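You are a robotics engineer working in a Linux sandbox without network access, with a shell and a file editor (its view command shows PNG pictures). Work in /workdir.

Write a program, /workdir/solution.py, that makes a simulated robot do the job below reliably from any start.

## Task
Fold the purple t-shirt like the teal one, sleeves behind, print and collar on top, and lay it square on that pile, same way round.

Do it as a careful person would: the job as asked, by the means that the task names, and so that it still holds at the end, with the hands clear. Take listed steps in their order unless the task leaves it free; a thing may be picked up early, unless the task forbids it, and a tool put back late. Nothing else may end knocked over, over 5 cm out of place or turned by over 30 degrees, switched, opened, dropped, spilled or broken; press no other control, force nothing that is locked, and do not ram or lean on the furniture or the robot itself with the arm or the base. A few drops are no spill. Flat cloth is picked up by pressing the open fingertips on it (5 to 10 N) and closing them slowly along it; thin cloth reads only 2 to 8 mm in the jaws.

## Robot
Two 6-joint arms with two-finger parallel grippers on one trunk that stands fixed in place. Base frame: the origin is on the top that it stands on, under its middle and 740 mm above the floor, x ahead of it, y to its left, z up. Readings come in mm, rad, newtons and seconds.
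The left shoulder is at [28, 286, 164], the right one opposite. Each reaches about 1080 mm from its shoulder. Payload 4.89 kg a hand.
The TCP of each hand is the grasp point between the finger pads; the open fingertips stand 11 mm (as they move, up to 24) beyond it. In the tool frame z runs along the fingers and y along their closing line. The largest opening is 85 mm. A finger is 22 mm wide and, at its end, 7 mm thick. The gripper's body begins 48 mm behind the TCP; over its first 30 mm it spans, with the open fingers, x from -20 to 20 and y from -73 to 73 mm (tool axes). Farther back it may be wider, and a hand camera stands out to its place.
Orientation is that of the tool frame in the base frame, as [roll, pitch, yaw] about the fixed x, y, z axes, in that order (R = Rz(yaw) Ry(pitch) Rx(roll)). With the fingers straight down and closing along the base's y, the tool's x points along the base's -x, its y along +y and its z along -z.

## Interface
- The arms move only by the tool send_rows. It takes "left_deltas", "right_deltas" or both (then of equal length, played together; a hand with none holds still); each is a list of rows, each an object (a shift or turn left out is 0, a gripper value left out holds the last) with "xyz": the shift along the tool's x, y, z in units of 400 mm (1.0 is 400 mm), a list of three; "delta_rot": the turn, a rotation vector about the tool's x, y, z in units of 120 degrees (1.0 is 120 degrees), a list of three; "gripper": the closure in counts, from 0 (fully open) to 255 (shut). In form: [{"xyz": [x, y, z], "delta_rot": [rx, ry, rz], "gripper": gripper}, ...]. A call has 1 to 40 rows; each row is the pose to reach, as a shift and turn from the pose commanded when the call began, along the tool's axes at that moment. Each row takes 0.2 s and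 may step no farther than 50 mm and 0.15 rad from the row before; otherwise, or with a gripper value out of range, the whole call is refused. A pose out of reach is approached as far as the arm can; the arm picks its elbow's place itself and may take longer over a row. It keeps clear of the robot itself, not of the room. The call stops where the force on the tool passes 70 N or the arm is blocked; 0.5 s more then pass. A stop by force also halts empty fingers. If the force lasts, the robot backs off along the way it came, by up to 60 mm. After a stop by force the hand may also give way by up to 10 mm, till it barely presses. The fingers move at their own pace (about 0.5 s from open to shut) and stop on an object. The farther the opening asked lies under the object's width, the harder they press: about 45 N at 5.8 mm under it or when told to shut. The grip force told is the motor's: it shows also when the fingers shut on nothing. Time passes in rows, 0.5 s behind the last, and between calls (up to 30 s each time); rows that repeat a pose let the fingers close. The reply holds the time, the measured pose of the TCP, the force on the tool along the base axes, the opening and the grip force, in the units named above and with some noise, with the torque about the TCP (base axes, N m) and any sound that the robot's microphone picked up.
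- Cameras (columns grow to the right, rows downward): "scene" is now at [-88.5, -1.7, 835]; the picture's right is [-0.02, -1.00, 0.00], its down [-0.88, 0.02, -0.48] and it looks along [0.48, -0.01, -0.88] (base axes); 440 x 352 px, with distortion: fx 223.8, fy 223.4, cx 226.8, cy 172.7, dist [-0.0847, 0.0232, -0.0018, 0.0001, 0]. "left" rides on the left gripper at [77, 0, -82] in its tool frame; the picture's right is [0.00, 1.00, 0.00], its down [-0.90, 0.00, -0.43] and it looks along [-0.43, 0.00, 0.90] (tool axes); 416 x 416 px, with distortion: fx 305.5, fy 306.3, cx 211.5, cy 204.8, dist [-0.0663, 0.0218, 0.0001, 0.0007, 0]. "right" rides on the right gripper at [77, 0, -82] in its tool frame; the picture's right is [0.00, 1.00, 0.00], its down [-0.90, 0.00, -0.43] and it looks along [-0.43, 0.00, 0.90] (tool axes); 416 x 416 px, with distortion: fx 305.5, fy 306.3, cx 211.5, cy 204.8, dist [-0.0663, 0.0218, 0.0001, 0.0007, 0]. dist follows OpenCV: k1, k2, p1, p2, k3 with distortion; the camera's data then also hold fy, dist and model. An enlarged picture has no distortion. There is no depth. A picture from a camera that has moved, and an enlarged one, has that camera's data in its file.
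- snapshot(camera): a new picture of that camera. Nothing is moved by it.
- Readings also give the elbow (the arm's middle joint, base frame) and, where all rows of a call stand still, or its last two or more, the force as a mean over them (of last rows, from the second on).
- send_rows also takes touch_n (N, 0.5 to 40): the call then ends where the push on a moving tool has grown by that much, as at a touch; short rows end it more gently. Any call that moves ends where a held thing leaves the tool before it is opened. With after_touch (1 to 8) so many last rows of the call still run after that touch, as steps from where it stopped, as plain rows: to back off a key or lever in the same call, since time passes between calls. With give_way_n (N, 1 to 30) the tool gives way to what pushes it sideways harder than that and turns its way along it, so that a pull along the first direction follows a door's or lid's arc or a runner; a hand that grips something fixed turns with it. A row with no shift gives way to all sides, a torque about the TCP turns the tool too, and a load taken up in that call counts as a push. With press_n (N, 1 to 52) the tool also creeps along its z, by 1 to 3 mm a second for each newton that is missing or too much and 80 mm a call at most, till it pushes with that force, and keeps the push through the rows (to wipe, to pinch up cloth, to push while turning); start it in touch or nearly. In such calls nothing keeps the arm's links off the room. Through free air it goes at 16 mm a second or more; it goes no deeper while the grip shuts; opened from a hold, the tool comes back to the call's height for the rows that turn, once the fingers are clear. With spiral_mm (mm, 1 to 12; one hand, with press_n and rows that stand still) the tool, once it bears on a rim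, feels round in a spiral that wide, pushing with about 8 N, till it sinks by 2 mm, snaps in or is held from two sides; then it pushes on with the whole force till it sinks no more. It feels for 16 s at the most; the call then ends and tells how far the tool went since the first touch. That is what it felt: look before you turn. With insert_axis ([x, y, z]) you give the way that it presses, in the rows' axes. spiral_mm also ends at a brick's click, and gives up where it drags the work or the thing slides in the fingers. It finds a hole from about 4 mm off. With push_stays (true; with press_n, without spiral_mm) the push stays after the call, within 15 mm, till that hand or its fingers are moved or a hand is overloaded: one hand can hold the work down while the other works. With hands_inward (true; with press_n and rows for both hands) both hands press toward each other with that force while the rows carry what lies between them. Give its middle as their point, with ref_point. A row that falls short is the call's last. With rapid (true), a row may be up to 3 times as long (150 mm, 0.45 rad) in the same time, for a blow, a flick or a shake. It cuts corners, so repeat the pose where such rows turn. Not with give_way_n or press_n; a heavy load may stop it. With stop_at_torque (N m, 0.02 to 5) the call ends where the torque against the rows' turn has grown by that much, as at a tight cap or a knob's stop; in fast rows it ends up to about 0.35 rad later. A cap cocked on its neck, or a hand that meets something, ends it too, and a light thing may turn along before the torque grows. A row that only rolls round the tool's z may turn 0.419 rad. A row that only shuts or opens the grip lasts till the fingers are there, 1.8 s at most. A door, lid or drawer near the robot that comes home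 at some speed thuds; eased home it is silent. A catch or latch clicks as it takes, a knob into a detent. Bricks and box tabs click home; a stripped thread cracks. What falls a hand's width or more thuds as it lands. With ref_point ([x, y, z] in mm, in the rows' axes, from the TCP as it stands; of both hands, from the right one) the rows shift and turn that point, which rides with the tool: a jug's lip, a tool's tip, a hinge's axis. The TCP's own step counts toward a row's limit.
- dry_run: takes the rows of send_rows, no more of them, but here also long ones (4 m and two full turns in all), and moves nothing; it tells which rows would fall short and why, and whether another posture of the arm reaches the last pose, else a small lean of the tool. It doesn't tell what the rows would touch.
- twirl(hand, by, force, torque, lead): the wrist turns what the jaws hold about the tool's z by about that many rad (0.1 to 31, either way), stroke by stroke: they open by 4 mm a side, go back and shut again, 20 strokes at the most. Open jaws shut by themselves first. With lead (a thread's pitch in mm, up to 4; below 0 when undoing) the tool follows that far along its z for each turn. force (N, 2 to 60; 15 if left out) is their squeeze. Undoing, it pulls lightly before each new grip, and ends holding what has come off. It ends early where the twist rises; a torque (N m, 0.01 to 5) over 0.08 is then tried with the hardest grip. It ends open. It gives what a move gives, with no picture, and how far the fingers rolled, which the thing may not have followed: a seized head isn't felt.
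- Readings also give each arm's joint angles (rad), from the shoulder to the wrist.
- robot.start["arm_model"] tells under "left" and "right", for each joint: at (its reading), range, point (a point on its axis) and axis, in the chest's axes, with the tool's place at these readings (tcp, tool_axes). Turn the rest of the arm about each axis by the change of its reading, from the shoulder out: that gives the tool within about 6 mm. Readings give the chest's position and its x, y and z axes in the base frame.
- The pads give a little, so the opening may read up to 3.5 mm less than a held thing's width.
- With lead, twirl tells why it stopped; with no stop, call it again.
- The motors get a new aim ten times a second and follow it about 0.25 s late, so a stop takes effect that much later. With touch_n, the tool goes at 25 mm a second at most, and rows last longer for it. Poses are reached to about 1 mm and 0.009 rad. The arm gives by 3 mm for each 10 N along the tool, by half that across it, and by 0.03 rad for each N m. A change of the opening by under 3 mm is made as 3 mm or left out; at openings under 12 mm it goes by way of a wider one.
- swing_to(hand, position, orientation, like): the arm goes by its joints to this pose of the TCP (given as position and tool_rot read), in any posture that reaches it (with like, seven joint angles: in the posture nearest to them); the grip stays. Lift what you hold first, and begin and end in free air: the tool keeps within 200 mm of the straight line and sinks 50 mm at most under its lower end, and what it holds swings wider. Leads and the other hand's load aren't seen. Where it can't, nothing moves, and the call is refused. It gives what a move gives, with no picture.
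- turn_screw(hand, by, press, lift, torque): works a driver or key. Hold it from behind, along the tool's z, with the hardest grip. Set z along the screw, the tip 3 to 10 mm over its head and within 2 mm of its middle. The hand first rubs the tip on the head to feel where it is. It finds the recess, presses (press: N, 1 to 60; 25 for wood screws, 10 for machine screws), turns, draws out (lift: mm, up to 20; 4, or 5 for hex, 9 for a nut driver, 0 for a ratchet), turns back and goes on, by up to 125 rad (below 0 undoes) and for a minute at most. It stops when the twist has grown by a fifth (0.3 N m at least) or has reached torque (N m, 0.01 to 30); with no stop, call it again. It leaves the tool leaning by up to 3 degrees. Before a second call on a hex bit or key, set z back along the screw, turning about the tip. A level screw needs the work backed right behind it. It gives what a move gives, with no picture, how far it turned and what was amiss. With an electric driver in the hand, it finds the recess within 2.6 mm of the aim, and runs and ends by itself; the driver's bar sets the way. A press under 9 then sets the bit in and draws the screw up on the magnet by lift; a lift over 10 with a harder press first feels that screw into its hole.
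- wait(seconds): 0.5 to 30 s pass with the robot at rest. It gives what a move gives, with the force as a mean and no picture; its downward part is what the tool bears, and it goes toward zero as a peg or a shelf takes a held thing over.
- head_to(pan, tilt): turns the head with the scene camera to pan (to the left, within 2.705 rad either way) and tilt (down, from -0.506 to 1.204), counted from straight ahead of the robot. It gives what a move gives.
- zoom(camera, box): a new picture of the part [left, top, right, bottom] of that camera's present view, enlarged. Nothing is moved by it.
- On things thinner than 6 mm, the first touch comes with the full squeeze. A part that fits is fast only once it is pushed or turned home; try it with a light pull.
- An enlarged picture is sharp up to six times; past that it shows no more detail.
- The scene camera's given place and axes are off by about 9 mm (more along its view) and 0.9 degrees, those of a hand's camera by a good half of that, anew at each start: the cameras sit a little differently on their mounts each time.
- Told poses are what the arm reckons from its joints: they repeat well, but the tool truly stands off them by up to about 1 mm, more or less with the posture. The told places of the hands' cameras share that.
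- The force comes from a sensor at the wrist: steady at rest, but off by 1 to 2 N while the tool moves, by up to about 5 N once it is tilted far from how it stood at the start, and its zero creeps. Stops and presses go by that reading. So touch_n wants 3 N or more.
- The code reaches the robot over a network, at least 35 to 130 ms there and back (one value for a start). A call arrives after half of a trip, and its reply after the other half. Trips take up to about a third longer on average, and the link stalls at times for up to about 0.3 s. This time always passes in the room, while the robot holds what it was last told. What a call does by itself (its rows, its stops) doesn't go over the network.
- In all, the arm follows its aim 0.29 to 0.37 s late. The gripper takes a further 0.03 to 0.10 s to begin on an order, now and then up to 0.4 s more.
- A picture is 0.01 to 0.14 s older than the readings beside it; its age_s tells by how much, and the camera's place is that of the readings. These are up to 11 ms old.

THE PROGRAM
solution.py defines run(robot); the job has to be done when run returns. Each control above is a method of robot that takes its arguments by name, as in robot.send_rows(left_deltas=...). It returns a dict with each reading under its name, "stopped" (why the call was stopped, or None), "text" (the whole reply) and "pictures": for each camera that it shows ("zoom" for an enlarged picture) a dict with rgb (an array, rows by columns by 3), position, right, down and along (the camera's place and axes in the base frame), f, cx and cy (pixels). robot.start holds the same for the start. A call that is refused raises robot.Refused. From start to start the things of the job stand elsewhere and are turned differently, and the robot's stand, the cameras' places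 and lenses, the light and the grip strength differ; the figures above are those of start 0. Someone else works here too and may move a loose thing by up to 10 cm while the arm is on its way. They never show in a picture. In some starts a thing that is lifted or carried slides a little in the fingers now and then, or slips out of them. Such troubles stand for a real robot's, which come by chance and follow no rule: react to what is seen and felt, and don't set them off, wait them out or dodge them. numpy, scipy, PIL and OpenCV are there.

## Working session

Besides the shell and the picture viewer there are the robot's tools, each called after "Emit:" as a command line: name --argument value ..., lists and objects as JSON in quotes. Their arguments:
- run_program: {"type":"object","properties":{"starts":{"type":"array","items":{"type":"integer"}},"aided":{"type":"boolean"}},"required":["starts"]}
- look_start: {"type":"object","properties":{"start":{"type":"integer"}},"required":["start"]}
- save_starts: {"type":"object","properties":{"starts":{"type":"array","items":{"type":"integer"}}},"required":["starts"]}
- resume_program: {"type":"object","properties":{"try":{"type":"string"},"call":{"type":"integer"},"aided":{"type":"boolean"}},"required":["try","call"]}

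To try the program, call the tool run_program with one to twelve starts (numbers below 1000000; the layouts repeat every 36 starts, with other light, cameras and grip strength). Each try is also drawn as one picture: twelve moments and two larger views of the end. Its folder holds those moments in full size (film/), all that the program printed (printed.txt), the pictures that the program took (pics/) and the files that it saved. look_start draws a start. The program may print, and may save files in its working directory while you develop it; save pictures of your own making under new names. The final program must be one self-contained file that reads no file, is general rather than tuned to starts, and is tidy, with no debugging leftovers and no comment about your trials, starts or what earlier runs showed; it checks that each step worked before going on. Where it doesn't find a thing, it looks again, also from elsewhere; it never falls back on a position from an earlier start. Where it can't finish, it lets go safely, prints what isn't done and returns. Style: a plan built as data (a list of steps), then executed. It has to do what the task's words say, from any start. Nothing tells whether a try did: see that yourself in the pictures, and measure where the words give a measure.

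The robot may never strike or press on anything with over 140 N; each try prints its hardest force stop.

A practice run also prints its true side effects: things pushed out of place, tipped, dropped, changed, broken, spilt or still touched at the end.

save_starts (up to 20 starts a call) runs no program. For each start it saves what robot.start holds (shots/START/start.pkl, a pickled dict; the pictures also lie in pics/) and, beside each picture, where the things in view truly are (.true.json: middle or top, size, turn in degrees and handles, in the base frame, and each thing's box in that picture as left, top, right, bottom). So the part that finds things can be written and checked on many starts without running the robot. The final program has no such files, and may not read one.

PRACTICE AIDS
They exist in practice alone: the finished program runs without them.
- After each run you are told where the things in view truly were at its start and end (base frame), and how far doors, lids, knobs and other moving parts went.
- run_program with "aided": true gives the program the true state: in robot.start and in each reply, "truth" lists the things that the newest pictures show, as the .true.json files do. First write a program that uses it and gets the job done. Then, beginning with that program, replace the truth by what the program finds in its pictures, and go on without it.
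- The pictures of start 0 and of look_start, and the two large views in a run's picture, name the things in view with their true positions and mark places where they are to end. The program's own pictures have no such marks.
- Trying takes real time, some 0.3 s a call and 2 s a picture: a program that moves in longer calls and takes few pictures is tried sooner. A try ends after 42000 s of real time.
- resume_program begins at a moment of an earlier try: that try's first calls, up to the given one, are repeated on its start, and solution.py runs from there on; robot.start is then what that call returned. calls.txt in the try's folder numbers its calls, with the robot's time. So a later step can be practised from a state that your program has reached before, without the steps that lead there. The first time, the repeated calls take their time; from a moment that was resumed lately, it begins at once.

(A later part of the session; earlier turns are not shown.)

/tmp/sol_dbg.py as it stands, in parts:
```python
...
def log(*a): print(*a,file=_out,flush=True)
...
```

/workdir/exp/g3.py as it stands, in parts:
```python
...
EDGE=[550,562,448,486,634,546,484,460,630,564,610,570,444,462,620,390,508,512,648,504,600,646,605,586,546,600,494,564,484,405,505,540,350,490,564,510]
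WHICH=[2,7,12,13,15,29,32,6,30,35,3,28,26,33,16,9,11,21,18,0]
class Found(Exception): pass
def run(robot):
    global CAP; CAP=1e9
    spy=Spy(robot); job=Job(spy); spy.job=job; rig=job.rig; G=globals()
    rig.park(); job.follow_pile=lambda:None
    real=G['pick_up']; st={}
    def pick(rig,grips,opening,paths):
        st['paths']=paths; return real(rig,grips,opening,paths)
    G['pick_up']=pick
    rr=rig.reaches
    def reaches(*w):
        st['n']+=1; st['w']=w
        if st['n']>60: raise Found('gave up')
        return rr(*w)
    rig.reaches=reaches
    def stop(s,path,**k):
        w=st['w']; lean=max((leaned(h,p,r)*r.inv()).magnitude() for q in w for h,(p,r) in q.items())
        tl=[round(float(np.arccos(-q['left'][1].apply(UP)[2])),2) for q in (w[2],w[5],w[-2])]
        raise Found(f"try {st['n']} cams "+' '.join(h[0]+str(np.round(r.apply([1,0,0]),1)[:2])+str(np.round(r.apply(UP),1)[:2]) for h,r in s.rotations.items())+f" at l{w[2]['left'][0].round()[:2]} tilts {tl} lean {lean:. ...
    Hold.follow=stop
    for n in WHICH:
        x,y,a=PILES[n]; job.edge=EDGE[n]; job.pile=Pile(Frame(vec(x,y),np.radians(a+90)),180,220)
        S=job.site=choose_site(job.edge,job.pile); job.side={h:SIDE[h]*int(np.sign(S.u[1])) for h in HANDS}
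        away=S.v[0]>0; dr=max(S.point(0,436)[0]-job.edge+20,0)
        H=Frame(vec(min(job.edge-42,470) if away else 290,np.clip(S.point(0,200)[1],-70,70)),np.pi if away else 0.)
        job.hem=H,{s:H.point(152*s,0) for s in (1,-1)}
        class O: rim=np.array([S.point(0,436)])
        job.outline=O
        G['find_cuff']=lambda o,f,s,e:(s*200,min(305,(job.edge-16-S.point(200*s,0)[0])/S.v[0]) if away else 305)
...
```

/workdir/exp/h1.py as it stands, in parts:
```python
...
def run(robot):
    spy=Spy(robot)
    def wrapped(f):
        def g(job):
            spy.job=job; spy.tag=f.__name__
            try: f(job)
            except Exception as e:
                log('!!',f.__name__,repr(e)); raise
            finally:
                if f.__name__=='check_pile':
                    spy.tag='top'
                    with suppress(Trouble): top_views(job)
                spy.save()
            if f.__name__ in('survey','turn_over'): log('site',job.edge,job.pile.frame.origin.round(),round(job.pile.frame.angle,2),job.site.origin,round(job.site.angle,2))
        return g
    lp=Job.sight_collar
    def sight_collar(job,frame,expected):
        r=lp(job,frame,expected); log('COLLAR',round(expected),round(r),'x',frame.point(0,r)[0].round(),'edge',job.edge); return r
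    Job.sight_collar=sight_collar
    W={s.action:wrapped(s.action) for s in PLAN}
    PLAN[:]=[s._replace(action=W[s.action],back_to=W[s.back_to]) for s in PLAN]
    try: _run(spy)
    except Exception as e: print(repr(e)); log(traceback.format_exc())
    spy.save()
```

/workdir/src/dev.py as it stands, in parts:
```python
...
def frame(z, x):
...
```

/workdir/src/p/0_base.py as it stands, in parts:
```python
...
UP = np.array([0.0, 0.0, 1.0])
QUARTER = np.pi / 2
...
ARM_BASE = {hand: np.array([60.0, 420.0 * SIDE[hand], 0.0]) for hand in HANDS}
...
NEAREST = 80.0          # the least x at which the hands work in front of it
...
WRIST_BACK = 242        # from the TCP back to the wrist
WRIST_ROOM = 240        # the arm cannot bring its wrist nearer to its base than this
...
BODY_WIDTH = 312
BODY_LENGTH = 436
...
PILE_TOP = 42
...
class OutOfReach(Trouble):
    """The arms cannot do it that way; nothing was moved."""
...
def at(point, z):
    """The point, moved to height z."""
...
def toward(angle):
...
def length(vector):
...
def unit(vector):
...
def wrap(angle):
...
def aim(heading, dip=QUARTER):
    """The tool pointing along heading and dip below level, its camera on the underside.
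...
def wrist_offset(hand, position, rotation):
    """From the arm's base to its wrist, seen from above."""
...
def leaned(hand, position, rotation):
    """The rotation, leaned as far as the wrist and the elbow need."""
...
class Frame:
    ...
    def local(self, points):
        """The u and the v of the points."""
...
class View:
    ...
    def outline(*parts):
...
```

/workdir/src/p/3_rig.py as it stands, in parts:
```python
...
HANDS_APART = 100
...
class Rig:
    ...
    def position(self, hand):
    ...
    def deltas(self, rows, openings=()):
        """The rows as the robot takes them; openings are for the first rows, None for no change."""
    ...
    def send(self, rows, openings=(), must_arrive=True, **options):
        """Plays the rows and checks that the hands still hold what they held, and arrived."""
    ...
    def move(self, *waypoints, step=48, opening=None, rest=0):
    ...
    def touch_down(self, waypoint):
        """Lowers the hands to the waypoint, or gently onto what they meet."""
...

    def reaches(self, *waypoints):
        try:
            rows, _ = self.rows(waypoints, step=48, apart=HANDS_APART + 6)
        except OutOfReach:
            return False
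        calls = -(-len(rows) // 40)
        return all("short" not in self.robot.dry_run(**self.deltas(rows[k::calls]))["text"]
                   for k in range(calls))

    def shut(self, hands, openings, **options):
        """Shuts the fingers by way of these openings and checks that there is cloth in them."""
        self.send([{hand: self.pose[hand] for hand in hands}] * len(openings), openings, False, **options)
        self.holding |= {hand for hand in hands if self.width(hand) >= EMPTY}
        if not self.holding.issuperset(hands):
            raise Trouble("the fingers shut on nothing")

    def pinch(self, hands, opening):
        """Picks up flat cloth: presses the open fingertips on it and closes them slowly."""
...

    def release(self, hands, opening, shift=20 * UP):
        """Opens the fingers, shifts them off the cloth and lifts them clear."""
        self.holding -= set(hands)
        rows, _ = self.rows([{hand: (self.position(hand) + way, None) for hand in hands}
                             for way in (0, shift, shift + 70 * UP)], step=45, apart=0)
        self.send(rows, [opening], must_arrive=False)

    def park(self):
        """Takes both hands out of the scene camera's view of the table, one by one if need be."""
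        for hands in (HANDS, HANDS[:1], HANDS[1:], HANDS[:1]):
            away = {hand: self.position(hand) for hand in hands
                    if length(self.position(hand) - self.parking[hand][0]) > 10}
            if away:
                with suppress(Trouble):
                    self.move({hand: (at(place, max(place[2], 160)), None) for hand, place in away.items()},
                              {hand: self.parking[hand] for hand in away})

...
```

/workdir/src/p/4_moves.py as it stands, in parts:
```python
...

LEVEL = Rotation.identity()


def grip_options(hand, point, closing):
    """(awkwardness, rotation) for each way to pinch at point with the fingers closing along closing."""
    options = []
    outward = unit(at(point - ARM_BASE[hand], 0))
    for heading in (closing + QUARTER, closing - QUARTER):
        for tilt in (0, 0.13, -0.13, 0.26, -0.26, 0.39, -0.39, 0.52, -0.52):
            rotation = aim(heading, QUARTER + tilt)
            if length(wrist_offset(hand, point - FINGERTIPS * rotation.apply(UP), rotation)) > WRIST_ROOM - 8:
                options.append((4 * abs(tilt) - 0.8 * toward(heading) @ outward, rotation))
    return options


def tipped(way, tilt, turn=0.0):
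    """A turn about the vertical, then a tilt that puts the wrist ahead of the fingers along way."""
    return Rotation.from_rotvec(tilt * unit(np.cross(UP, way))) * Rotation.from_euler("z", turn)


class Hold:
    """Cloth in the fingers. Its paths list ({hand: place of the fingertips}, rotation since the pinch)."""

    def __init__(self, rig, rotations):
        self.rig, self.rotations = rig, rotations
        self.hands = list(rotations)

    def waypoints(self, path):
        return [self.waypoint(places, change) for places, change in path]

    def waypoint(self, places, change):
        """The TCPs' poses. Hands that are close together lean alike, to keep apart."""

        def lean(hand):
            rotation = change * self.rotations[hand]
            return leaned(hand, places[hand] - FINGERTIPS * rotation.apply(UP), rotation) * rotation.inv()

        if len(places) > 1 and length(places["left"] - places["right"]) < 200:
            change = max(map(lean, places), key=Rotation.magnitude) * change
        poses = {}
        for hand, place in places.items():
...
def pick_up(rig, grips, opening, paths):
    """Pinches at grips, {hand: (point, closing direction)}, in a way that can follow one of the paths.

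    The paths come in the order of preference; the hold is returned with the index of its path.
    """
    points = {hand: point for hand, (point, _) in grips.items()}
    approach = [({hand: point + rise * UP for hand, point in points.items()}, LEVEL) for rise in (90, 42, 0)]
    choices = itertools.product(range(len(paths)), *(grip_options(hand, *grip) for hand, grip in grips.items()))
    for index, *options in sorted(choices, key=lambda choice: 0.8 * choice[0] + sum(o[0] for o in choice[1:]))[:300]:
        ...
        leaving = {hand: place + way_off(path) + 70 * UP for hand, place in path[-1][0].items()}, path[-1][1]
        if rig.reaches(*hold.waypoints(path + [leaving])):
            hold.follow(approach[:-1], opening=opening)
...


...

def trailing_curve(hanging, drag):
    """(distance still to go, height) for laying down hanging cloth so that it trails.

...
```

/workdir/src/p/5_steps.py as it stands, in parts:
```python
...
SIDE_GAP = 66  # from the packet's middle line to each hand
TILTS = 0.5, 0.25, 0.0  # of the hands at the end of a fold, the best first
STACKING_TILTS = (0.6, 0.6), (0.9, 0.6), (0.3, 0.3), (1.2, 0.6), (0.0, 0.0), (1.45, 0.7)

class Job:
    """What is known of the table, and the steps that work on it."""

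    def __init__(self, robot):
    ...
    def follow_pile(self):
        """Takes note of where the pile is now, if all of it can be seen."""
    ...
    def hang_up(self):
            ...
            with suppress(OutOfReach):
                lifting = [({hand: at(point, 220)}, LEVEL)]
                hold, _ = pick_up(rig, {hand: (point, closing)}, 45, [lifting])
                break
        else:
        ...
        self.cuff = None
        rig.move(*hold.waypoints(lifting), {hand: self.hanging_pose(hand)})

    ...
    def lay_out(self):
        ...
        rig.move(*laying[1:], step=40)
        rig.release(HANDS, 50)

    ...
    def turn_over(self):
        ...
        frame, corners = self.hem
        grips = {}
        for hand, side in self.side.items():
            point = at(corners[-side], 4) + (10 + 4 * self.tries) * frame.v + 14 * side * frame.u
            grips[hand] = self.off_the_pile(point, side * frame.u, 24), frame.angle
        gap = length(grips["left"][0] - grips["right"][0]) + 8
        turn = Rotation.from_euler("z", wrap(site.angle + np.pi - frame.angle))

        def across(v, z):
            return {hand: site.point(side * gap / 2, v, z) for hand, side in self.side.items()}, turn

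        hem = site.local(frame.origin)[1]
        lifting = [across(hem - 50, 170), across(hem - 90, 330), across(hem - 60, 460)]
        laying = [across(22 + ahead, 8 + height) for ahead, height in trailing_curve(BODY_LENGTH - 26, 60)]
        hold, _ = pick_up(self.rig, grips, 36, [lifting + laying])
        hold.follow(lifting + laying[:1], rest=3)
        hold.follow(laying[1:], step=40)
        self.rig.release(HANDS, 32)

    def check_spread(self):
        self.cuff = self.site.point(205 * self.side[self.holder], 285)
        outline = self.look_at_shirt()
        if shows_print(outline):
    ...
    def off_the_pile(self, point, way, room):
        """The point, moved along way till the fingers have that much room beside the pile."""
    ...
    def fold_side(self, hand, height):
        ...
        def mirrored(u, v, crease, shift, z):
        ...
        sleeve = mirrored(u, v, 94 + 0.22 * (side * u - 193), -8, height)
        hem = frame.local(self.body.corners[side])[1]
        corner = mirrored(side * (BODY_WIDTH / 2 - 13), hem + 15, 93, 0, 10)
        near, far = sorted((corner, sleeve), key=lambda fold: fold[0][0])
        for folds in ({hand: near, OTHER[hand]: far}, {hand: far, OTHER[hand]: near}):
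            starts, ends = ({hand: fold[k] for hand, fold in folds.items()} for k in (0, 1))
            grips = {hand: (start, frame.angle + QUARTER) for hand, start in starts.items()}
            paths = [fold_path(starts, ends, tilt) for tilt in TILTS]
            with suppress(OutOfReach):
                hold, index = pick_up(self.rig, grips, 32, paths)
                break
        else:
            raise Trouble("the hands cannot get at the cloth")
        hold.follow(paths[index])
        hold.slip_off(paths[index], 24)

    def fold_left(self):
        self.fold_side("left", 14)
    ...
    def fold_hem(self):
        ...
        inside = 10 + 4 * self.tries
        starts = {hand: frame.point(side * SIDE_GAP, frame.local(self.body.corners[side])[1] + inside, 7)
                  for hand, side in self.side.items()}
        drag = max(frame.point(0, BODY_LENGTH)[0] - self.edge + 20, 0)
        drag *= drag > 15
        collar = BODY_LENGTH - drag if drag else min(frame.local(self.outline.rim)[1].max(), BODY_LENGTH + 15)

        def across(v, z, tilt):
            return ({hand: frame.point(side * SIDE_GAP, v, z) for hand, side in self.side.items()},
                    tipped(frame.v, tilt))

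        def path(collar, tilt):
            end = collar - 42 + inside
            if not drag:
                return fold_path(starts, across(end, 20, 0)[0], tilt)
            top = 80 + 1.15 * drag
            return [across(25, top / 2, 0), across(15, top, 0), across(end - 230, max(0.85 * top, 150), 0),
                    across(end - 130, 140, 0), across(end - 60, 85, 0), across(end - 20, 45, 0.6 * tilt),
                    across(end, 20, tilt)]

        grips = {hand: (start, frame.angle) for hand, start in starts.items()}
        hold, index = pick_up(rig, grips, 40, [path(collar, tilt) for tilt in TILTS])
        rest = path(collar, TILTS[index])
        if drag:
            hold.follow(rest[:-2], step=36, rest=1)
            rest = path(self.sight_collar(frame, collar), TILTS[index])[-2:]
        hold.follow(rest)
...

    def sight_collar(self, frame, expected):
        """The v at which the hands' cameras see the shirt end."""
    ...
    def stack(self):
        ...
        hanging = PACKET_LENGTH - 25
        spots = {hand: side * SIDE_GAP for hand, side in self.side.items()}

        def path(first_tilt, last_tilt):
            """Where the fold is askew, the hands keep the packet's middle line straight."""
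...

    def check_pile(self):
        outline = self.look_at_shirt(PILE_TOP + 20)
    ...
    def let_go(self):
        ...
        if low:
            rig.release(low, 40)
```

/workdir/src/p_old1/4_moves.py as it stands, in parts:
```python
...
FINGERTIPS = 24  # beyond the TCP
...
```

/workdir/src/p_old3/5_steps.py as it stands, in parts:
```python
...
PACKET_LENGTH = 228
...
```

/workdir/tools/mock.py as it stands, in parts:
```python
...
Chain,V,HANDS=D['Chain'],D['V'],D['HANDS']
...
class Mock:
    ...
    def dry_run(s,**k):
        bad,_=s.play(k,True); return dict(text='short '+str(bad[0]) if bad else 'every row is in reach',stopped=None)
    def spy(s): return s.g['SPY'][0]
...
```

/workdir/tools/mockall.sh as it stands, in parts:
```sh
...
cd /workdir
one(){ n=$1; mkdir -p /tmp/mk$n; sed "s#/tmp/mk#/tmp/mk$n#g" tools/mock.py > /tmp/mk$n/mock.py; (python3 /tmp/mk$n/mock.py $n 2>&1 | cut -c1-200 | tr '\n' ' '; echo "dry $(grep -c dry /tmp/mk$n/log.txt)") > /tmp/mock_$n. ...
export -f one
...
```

View /workdir/view/b.png

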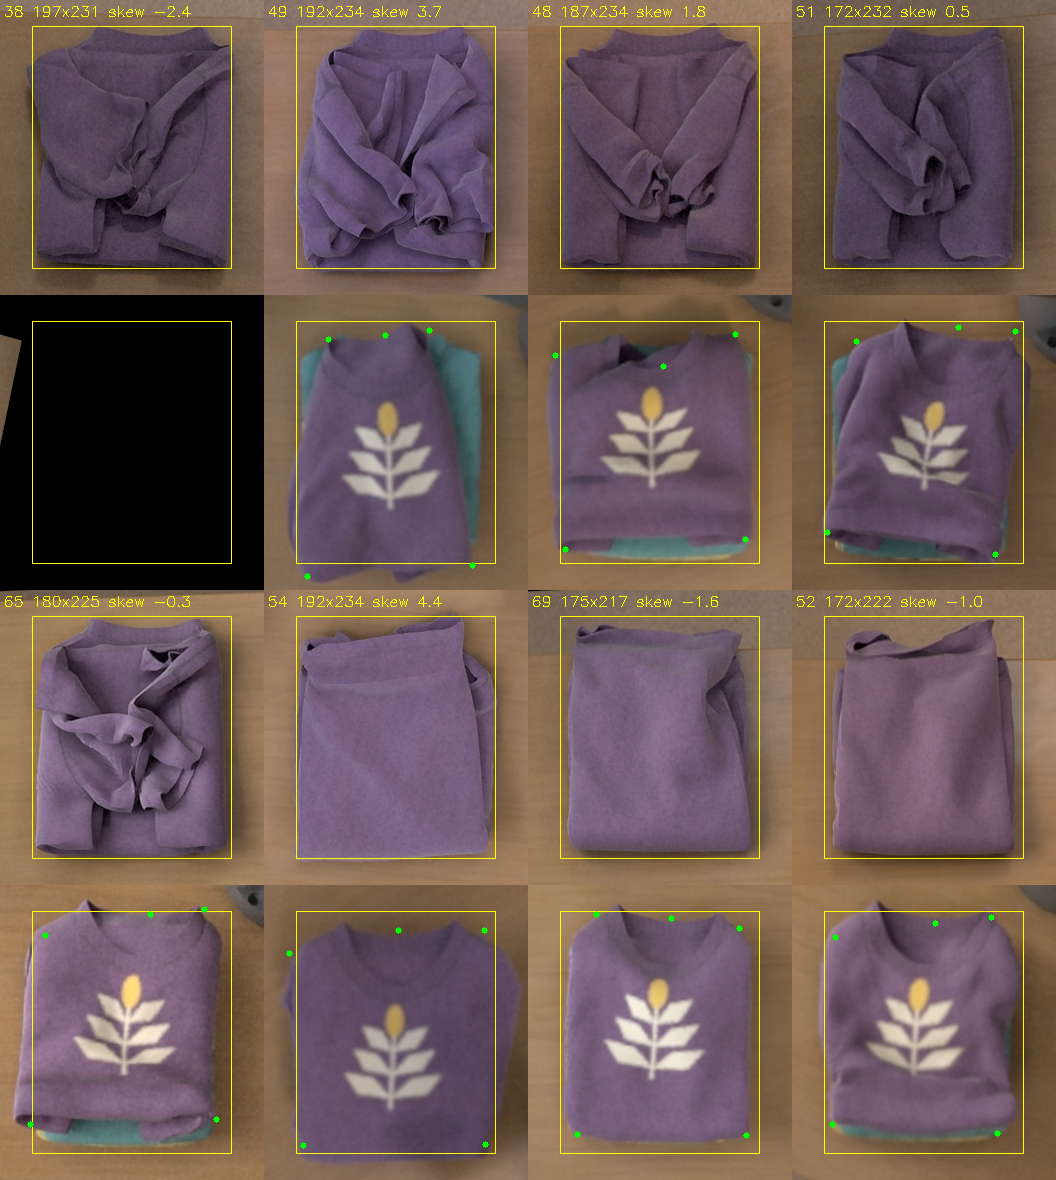

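```bash
cd /workdir && cp -r src/p src/p_old4 && cat tools/ed.py && python3 - <<'E'
import re
def rd(f): return open('src/p/'+f).read()
def wr(f,s): open('src/p/'+f,'w').write(s)
def cut(s,a,b,new):
    i=s.index(a); j=s.index(b,i); return s[:i]+new+s[j:]
def sub(s,a,b):
    assert s.count(a)==1,(a,s.count(a)); return s.replace(a,b)

s=rd('3_rig.py')
s=cut(s,'    def reaches(self','    def shut(','''    def hindrances(self, *waypoints):
        """The hands that could not follow the waypoints, or "both" if they would be in each other's way."""
        try:
            rows, _ = self.rows(waypoints, step=48, apart=HANDS_APART + 6)
        except OutOfReach:
            return {"both"}
        calls = -(-len(rows) // 40)
        for k in range(calls):
            lines = self.robot.dry_run(**self.deltas(rows[k::calls]))["text"].splitlines()
            found = {"both" if "other arm" in line else line.split()[0] for line in lines if "short" in line}
            if found:
                return found
        return set()

''')
s=cut(s,'    def release(self','    def park(','''    def release(self, shifts, opening):
        """Opens the fingers, shifts each hand off the cloth and lifts it clear."""
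        self.holding -= set(shifts)
        rows, _ = self.rows([{hand: (self.position(hand) + share * shift + rise * UP, None)
                              for hand, shift in shifts.items()}
                             for share, rise in ((0, 0), (1, 0), (1, 70))], step=45, apart=0)
        self.send(rows, [opening], must_arrive=False)

''')
wr('3_rig.py',s)

s=rd('4_moves.py')
s=cut(s,'LEVEL = Rotation','def trailing_curve','''LEVEL = Rotation.identity()
Way = namedtuple("Way", "cost hand style rotation poses")  # for one hand to pinch and follow a route


def tipped(way, tilt, turn=0.0):
    """A turn about the vertical, then a tilt that puts the wrist ahead of the fingers along way."""
    return Rotation.from_rotvec(tilt * unit(np.cross(UP, way))) * Rotation.from_euler("z", turn)


def tool_poses(hand, track, rotation):
    """The TCP's poses for a track: two above the pinch, those along the track, and two clear of its end."""
    start, (end, last) = track[0][0], track[-1]
    off = end + 55 * at(last.apply(UP), 0) + 14 * UP
    poses = []
    for place, change in [(start + 90 * UP, LEVEL), (start + 42 * UP, LEVEL), *track,
                          (off, last), (off + 70 * UP, last)]:
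        wish = change * rotation
        fingers = leaned(hand, place - FINGERTIPS * wish.apply(UP), wish).apply(UP)
        poses.append((place - FINGERTIPS * fingers + 11 * length(fingers[:2]) * UP, wish))
    return poses


def find_ways(hand, route, styles, closing, stiffness):
    """The ways for a hand to do its part, its fingers closing along closing."""
    for style, heading in itertools.product(styles, (closing + QUARTER, closing - QUARTER)):
        track = route(hand, style)
        outward = toward(heading) @ unit(at(track[0][0] - ARM_BASE[hand], 0))
        for lean in (0, 0.13, -0.13, 0.26, -0.26, 0.39, -0.39, 0.52, -0.52):
            rotation = aim(heading, QUARTER + lean)
            wishes = [(place - FINGERTIPS * (change * rotation).apply(UP), change * rotation)
                      for place, change in track]
            cramped = [max(WRIST_ROOM - length(wrist_offset(hand, *wish)), 0) for wish in wishes]
            if cramped[0] < 8:
                cost = styles[style] + 4 * abs(lean) - 0.8 * outward + stiffness * max(cramped) / WRIST_BACK
                yield Way(cost, hand, style, rotation, {})


class Hold:
    """Cloth in the fingers, on its way along a route."""

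    def __init__(self, rig, route, ways):
        self.rig, self.route, self.ways = rig, route, ways
        self.hands = [way.hand for way in ways]
        self.passed = 3

    def waypoints(self):
        tracks = [tool_poses(way.hand, self.route(way.hand, way.style), way.rotation) for way in self.ways]
        return [dict(zip(self.hands, poses)) for poses in zip(*tracks)]

    def advance(self, count=None, **options):
        """Goes on by so many places of the route, or to its end."""
        waypoints = self.waypoints()[self.passed:-2][:count]
        self.passed += len(waypoints)
        self.rig.move(*waypoints, **options)

    def slip_off(self, opening):
        """Opens a little and draws the fingers off, so that the cloth's edge falls flat."""
        end, off = self.waypoints()[-3:-1]
        self.rig.release({hand: off[hand][0] - end[hand][0] for hand in self.hands}, opening)


def pick_up(rig, route, styles, closing, opening, hands=HANDS, stiffness=0):
    """Pinches the cloth in the least awkward way in which the hands can follow the route.

    route(hand, style) gives a track: the places of the fingertips from the pinch on, each with the
    hand's turn since the pinch. Each hand takes one of the styles, {style: cost}. The stiffer the
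    cloth, the more it costs if a hand has to lean on the way.
    """
    choices = itertools.product(*(find_ways(hand, route, styles, closing, stiffness) for hand in hands))
    hopeless, trials = set(), 0
    for ways in sorted(choices, key=lambda ways: sum(way.cost for way in ways)):
        if trials < 200 and hopeless.isdisjoint(map(id, ways)):
            hold = Hold(rig, route, ways)
            waypoints = hold.waypoints()
            hindrances = rig.hindrances(*waypoints)
            if not hindrances:
                rig.move(*waypoints[:2], opening=opening)
                rig.touch_down(waypoints[2])
                rig.pinch(hands, opening)
                return hold
            hopeless |= {id(way) for way in ways if way.hand in hindrances}
            trials += 1
    raise OutOfReach("the hands cannot get at the cloth")


def fold_track(start, end, tilt):
    """Carries the cloth over in an arc that is a little flatter than it would allow."""
    return [(start + (end - start) * (1 - np.cos(np.pi * share)) / 2
             + 0.35 * np.sin(np.pi * share) * length(end - start) * UP, tipped(end - start, tilt * share))
            for share in np.linspace(0, 1, 9)]


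''')
s=sub(s,'"cost hand style rotation poses"','"cost hand style rotation"')
s=sub(s,'yield Way(cost, hand, style, rotation, {})','yield Way(cost, hand, style, rotation)')
wr('4_moves.py',s)

s=rd('5_steps.py')
s=cut(s,'TILTS = 0.5','\n\nclass Job','''FOLDING_TILTS = {0.5: 0, 0.25: 0.5, 0.0: 1}  # of a hand at the end of a fold, with their costs
STACKING_TILTS = {(0.6, 0.6): 0, (0.9, 0.6): 0.1, (0.3, 0.6): 0.2, (1.2, 0.6): 0.4, (0.3, 0.3): 0.5,
                  (0.0, 0.6): 0.6, (1.45, 0.7): 0.8, (0.0, 0.0): 1}  # at the start and end of laying
''')
s=sub(s,'''                lifting = [({hand: at(point, 220)}, LEVEL)]
                hold, _ = pick_up(rig, {hand: (point, closing)}, 45, [lifting])
''','''                lifting = [(point, LEVEL), (at(point, 220), LEVEL)]
                hold = pick_up(rig, lambda *_: lifting, {None: 0}, closing, 45, [hand])
''')
s=sub(s,'rig.move(*hold.waypoints(lifting), {hand','rig.move(hold.waypoints()[3], {hand')
s=sub(s,'rig.release(HANDS, 50)','rig.release(dict.fromkeys(HANDS, 20 * UP), 50)')
s=sub(s,'rig.release(low, 40)','rig.release(dict.fromkeys(low, 20 * UP), 40)')
s=cut(s,'        grips = {}\n        for hand, side','    def check_spread','''        grips = {}
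        for hand, side in self.side.items():
            point = at(corners[-side], 4) + (10 + 4 * self.tries) * frame.v + 14 * side * frame.u
            grips[hand] = self.off_the_pile(point, side * frame.u, 24)
        gap = length(grips["left"] - grips["right"]) + 8
        turn = wrap(site.angle + np.pi - frame.angle)
        hem = site.local(frame.origin)[1]
        curve = [(hem - 50, 170), (hem - 90, 330), (hem - 60, 460)]
        curve += [(22 + ahead, 8 + height) for ahead, height in trailing_curve(BODY_LENGTH - 26, 60)]

        def route(hand, tilt):
            return [(grips[hand], LEVEL)] + [
                (site.point(self.side[hand] * gap / 2, v, z), tipped(-site.v, tilt * max(z - 170, 0) / 290, turn))
                for v, z in curve]

        hold = pick_up(self.rig, route, {0.0: 0, 0.4: 0.2, 0.7: 0.6}, frame.angle, 36)
        hold.advance(4, rest=3)
        hold.advance(step=40)
        hold.slip_off(32)

''')
s=cut(s,'        hem = frame.local(self.body.corners[side])[1]\n        corner = mirrored','    def fold_left','''        hem = frame.local(self.body.corners[side])[1]
        styles = {(tilt, inset): cost + (inset - 15) / 15
                  for tilt, cost in FOLDING_TILTS.items() for inset in (15, 45)}

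        def route(which, style):
            tilt, inset = style
            corner = mirrored(side * (BODY_WIDTH / 2 - 13), hem + inset, 93, 0, 10)
            near, far = sorted((corner, sleeve), key=lambda fold: fold[0][0])
            return fold_track(*(near if which == hand else far), tilt)

        hold = pick_up(self.rig, route, styles, frame.angle + QUARTER, 32)
        hold.advance()
        hold.slip_off(24)

''')
s=cut(s,'        starts = {hand: frame.point(side * SIDE_GAP','    def sight_collar','''        drag = max(frame.point(0, BODY_LENGTH)[0] - self.edge + 20, 0)
        drag *= drag > 15
        collar = BODY_LENGTH - drag if drag else min(frame.local(self.outline.rim)[1].max(), BODY_LENGTH + 15)
        rear = max(NEAREST + 50 - frame.origin[0], 15)
        top = 80 + 1.15 * (drag + rear - 15)

        def route(hand, tilt):
            u, end = self.side[hand] * SIDE_GAP, collar - 42 + inside
            start = frame.point(u, frame.local(self.body.corners[self.side[hand]])[1] + inside, 7)
            if not drag:
                return fold_track(start, frame.point(u, end, 20), tilt)
            curve = [(rear + 10, top / 2, 0), (rear, top, 0), (max(end - 230, rear), max(0.8 * top, 150), 0),
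                     (end - 130, 140, 0), (end - 60, 85, 0), (end - 20, 45, 0.6), (end, 20, 1)]
            return [(start, LEVEL)] + [(frame.point(u, v, z), tipped(frame.v, share * tilt)) for v, z, share in curve]

        hold = pick_up(rig, route, FOLDING_TILTS, frame.angle, 40)
        if drag:
            hold.advance(5, step=36, rest=1)
            collar = self.sight_collar(frame, collar)
        hold.advance()
        hold.slip_off(24)

''')
s=cut(s,'        spots = {hand: side * SIDE_GAP','    def check_pile','''        styles = {(gap, *tilts): cost + (SIDE_GAP - gap) / 12
                  for tilts, cost in STACKING_TILTS.items() for gap in (SIDE_GAP, 42)}

        def route(hand, style):
            """Where the fold is askew, the hands keep the packet's middle line straight."""
            gap, first_tilt, last_tilt = style
            pile, u = self.pile.frame, self.side[hand] * gap
            track = [(frame.point(u, 11 + slope * u, 12), LEVEL), (frame.point(u, 50, 130 - slope * u), LEVEL),
                     (frame.point(u, 110, hanging + 115 - slope * u), LEVEL)]
            for ahead, height in [(hanging + 30, hanging + 50)] + trailing_curve(hanging, 25)[1:]:
                share = min(height / hanging, 1)
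                tilt = last_tilt + share * (first_tilt - last_tilt)
                middle = pile.point(0, 25 - PACKET_LENGTH / 2 + ahead - 20 * (tilt - last_tilt),
                                    PILE_TOP + 12 + height)
                along = slope * (pile.v - share * (pile.v + UP)) - pile.u
                track.append((middle + u * along, tipped(-pile.v, tilt, wrap(pile.angle + np.pi - frame.angle))))
            return track

        hold = pick_up(self.rig, route, styles, frame.angle, 46, stiffness=9)
        hold.advance(2, rest=1)
        self.follow_pile()
        hold.advance(1, step=40, rest=3)
        hold.advance(step=30)
        hold.slip_off(28)

''')
wr('5_steps.py',s)

s=open('exp/h1.py').read()
s=sub(s,'if rig.reaches(','if not rig.hindrances(')
s=sub(s,"    W={s.action","""    pu=pick_up
    def pick(*a,**k):
        h=pu(*a,**k); log('WAYS',[(w.hand[0],w.style,np.round(w.rotation.apply([1,0,0])[:2],1).tolist(),np.round(w.rotation.apply(UP)[:2],2).tolist(),round(w.cost,1)) for w in h.ways]); return h
    globals()['pick_up']=pick
    W={s.action""")
open('exp/h1.py','w').write(s)

s=open('exp/g3.py').read()
s=cut(s,"    real=G['pick_up']","    for n in WHICH",'''    st={}; rr=rig.hindrances; wp=Hold.waypoints
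    def waypoints(s): st['h']=s; return wp(s)
    Hold.waypoints=waypoints
    def hindrances(*w):
        st['n']+=1; r=rr(*w); h=st['h']
        d=' '.join(f"{y.hand[0]} {y.style} cam{np.round(y.rotation.apply([1,0,0]),1)[:2]} z{np.round(y.rotation.apply(UP),2)[:2]} c{y.cost:.1f} lean {max((leaned(y.hand,*q[y.hand])*q[y.hand][1].inv()).magnitude() for q in w):.2f}" for y in h.ways)
        if r: log('   dry: no',r,d); return r
        raise Found(f"try {st['n']} {d}")
    rig.hindrances=hindrances
''')
s=sub(s,'WHICH=[2,7,12,13,15,29,32,6,30,35,3,28,26,33,16,9,11,21,18,0]','WHICH=[2,7,12,13,15,29,32,6,30,35,3,28,26,33,16,9,11,21,18,0,17,27,20,34]')
open('exp/g3.py','w').write(s)
E
tools/mk.sh h1 && tools/mockall.sh 0 2 7 18 && tools/mk.sh g3; grep -h "would" runs/019_start0/log.txt | head -2; grep -i "dry" runs/019_start0/calls.txt | head -3
```

```text
def sub(f,a,b,n=1):
    p='/workdir/src/p/'+f; s=open(p).read(); assert s.count(a)>=1,(f,a[:60]); open(p,'w').write(s.replace(a,b) if n==0 else s.replace(a,b,n))
def cut(f,a,b,new):
    p='/workdir/src/p/'+f; s=open(p).read(); i=s.index(a); j=s.index(b,i) if b else len(s); open(p,'w').write(s[:i]+new+s[j:])
1340 solution.py
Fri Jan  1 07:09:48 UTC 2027
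The purple t-shirt lies folded on the pile. 0 t 130 dry 2
The purple t-shirt lies folded on the pile. 2 t 133 dry 0
The purple t-shirt lies folded on the pile. 7 t 131 dry 2
Could not lay it on the pile: the hands cannot get at the cloth. Could not lay it on the pile: the hands cannot get at the cloth. Could not lay it on the pile: the hands cannot get at the cloth. Not done: lay it on the pile; see it lie square, print up. 18 t 106 dry 0
1336 solution.py
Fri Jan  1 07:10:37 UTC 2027
   dry: left hand would fall short: row 15 (row 15: the arm would meet the robot's body; short by 24.0 mm and 0.0 rad; another posture of the arm reaches the last pose)
   dry: left hand would fall short: row 15 (row 15: the arm would meet the robot's body; short by 18.0 mm and 0.052 rad; another posture of the arm reaches the last pose)
2 2.7 s dry_run
3 2.8 s dry_run
4 2.9 s dry_run
```

```bash
cd /workdir && python3 - <<'E'
import sys; sys.path.insert(0,'tools')
from ed import *
sub('4_moves.py','"cost hand style rotation"','"cost hand style rotation wrists"')
cut('4_moves.py','    for style, heading in itertools','class Hold','''    for style, heading in itertools.product(styles, (closing + QUARTER, closing - QUARTER)):
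        places, changes = zip(*route(hand, style))
        outward = toward(heading) @ unit(at(places[0] - ARM_BASE[hand], 0))
        for lean in (0, 0.13, -0.13, 0.26, -0.26, 0.39, -0.39, 0.52, -0.52):
            rotation = aim(heading, QUARTER + lean)
            fingers = Rotation.concatenate(changes).apply(rotation.apply(UP))
            wrists = places - (FINGERTIPS + WRIST_BACK) * fingers
            offsets = (wrists - ARM_BASE[hand]) * (1, 1, 0)
            room = np.linalg.norm(offsets, axis=1, keepdims=True)
            cramped = np.maximum(WRIST_ROOM - room, 0)
            if cramped[0] < 8:
                cost = styles[style] + 4 * abs(lean) - 0.8 * outward + stiffness * cramped.max() / WRIST_BACK
                yield Way(cost, hand, style, rotation, wrists + cramped * offsets / room)


''')
cut('4_moves.py','        if trials < 200','    raise OutOfReach("the hands cannot get','''        if trials > 150 or not hopeless.isdisjoint(map(id, ways)):
            continue
        if len(ways) > 1 and np.linalg.norm(ways[0].wrists - ways[1].wrists, axis=1).min() < HANDS_APART + 7:
            continue
        hold = Hold(rig, route, ways)
        waypoints = hold.waypoints()
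        hindrances = rig.hindrances(*waypoints)
        if not hindrances:
            rig.move(*waypoints[:2], opening=opening)
            rig.touch_down(waypoints[2])
            rig.pinch(hands, opening)
            return hold
        hopeless |= {id(way) for way in ways if way.hand in hindrances}
        trials += 1
''')
s=open('tools/mock.py').read()
s=s.replace("text='short '+str(bad[0]) if bad else","text='\\n'.join(h+' hand would fall short '+str([b for b in bad if b[1]==h][0]) for h in HANDS if any(b[1]==h for b in bad)) if bad else")
open('tools/mock.py','w').write(s)
E
tools/mk.sh h1 && tools/mockall.sh 18 21 && grep WAYS /tmp/mk18/log.txt && tools/mk.sh g3
```

```text
1345 solution.py
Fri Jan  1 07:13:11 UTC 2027
The purple t-shirt lies folded on the pile. 18 t 131 dry 0
The purple t-shirt lies folded on the pile. 21 t 131 dry 0
WAYS [('l', None, [0.9, 0.3], [0.0, 0.0], np.float64(-0.2))]
WAYS [('l', 0.0, [-0.0, 1.0], [0.0, 0.0], np.float64(-0.6)), ('r', 0.0, [-0.0, -1.0], [0.0, 0.0], np.float64(-0.7))]
WAYS [('l', (0.5, 15), [-1.0, 0.1], [0.0, 0.0], np.float64(-0.8)), ('r', (0.5, 15), [-1.0, 0.1], [0.0, 0.0], np.float64(-0.4))]
WAYS [('l', (0.5, 15), [-1.0, 0.1], [0.0, 0.0], np.float64(-0.7)), ('r', (0.5, 15), [-1.0, 0.1], [0.0, 0.0], np.float64(-0.3))]
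WAYS [('l', 0.25, [0.1, 1.0], [0.0, 0.0], np.float64(0.2)), ('r', 0.5, [-0.1, -1.0], [0.0, 0.0], np.float64(-0.6))]
WAYS [('l', (66, 0.6, 0.6), [0.1, 1.0], [-0.04, -0.25], np.float64(0.7)), ('r', (66, 0.3, 0.3), [-0.1, -1.0], [-0.04, -0.25], np.float64(1.1))]
1341 solution.py
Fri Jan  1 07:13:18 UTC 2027
```

Emit:
run_program --starts '[0]' --aided true

```text
start 0: the program ran to its end; ended at 189 s after 417 calls; force stops 0; side effects: none; picture: runs/020_start0/film.png
truly, at the start (base frame, mm): purple t-shirt middle [348.0, -59.0, 24.0], its own corners (two of the hem, then the upper outer ends) [[372.0, -40.0, 1.0], [347.0, -38.0, 1.0], [313.0, -101.0, 1.0], [328.0, 21.0, 7.0]], the middle of its top edge [373.0, -114.0, 10.0], 23% lying open; folded teal t-shirt middle [256.0, 260.0, 31.0], turned 77.0 degrees; folded yellow t-shirt middle [257.0, 259.0, 10.0], turned 75.0 degrees
truly, at the end (base frame, mm): purple t-shirt middle [348.0, -59.0, 24.0], its own corners (two of the hem, then the upper outer ends) [[372.0, -40.0, 1.0], [347.0, -38.0, 1.0], [313.0, -101.0, 1.0], [328.0, 21.0, 7.0]], the middle of its top edge [373.0, -114.0, 10.0], 23% lying open
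```

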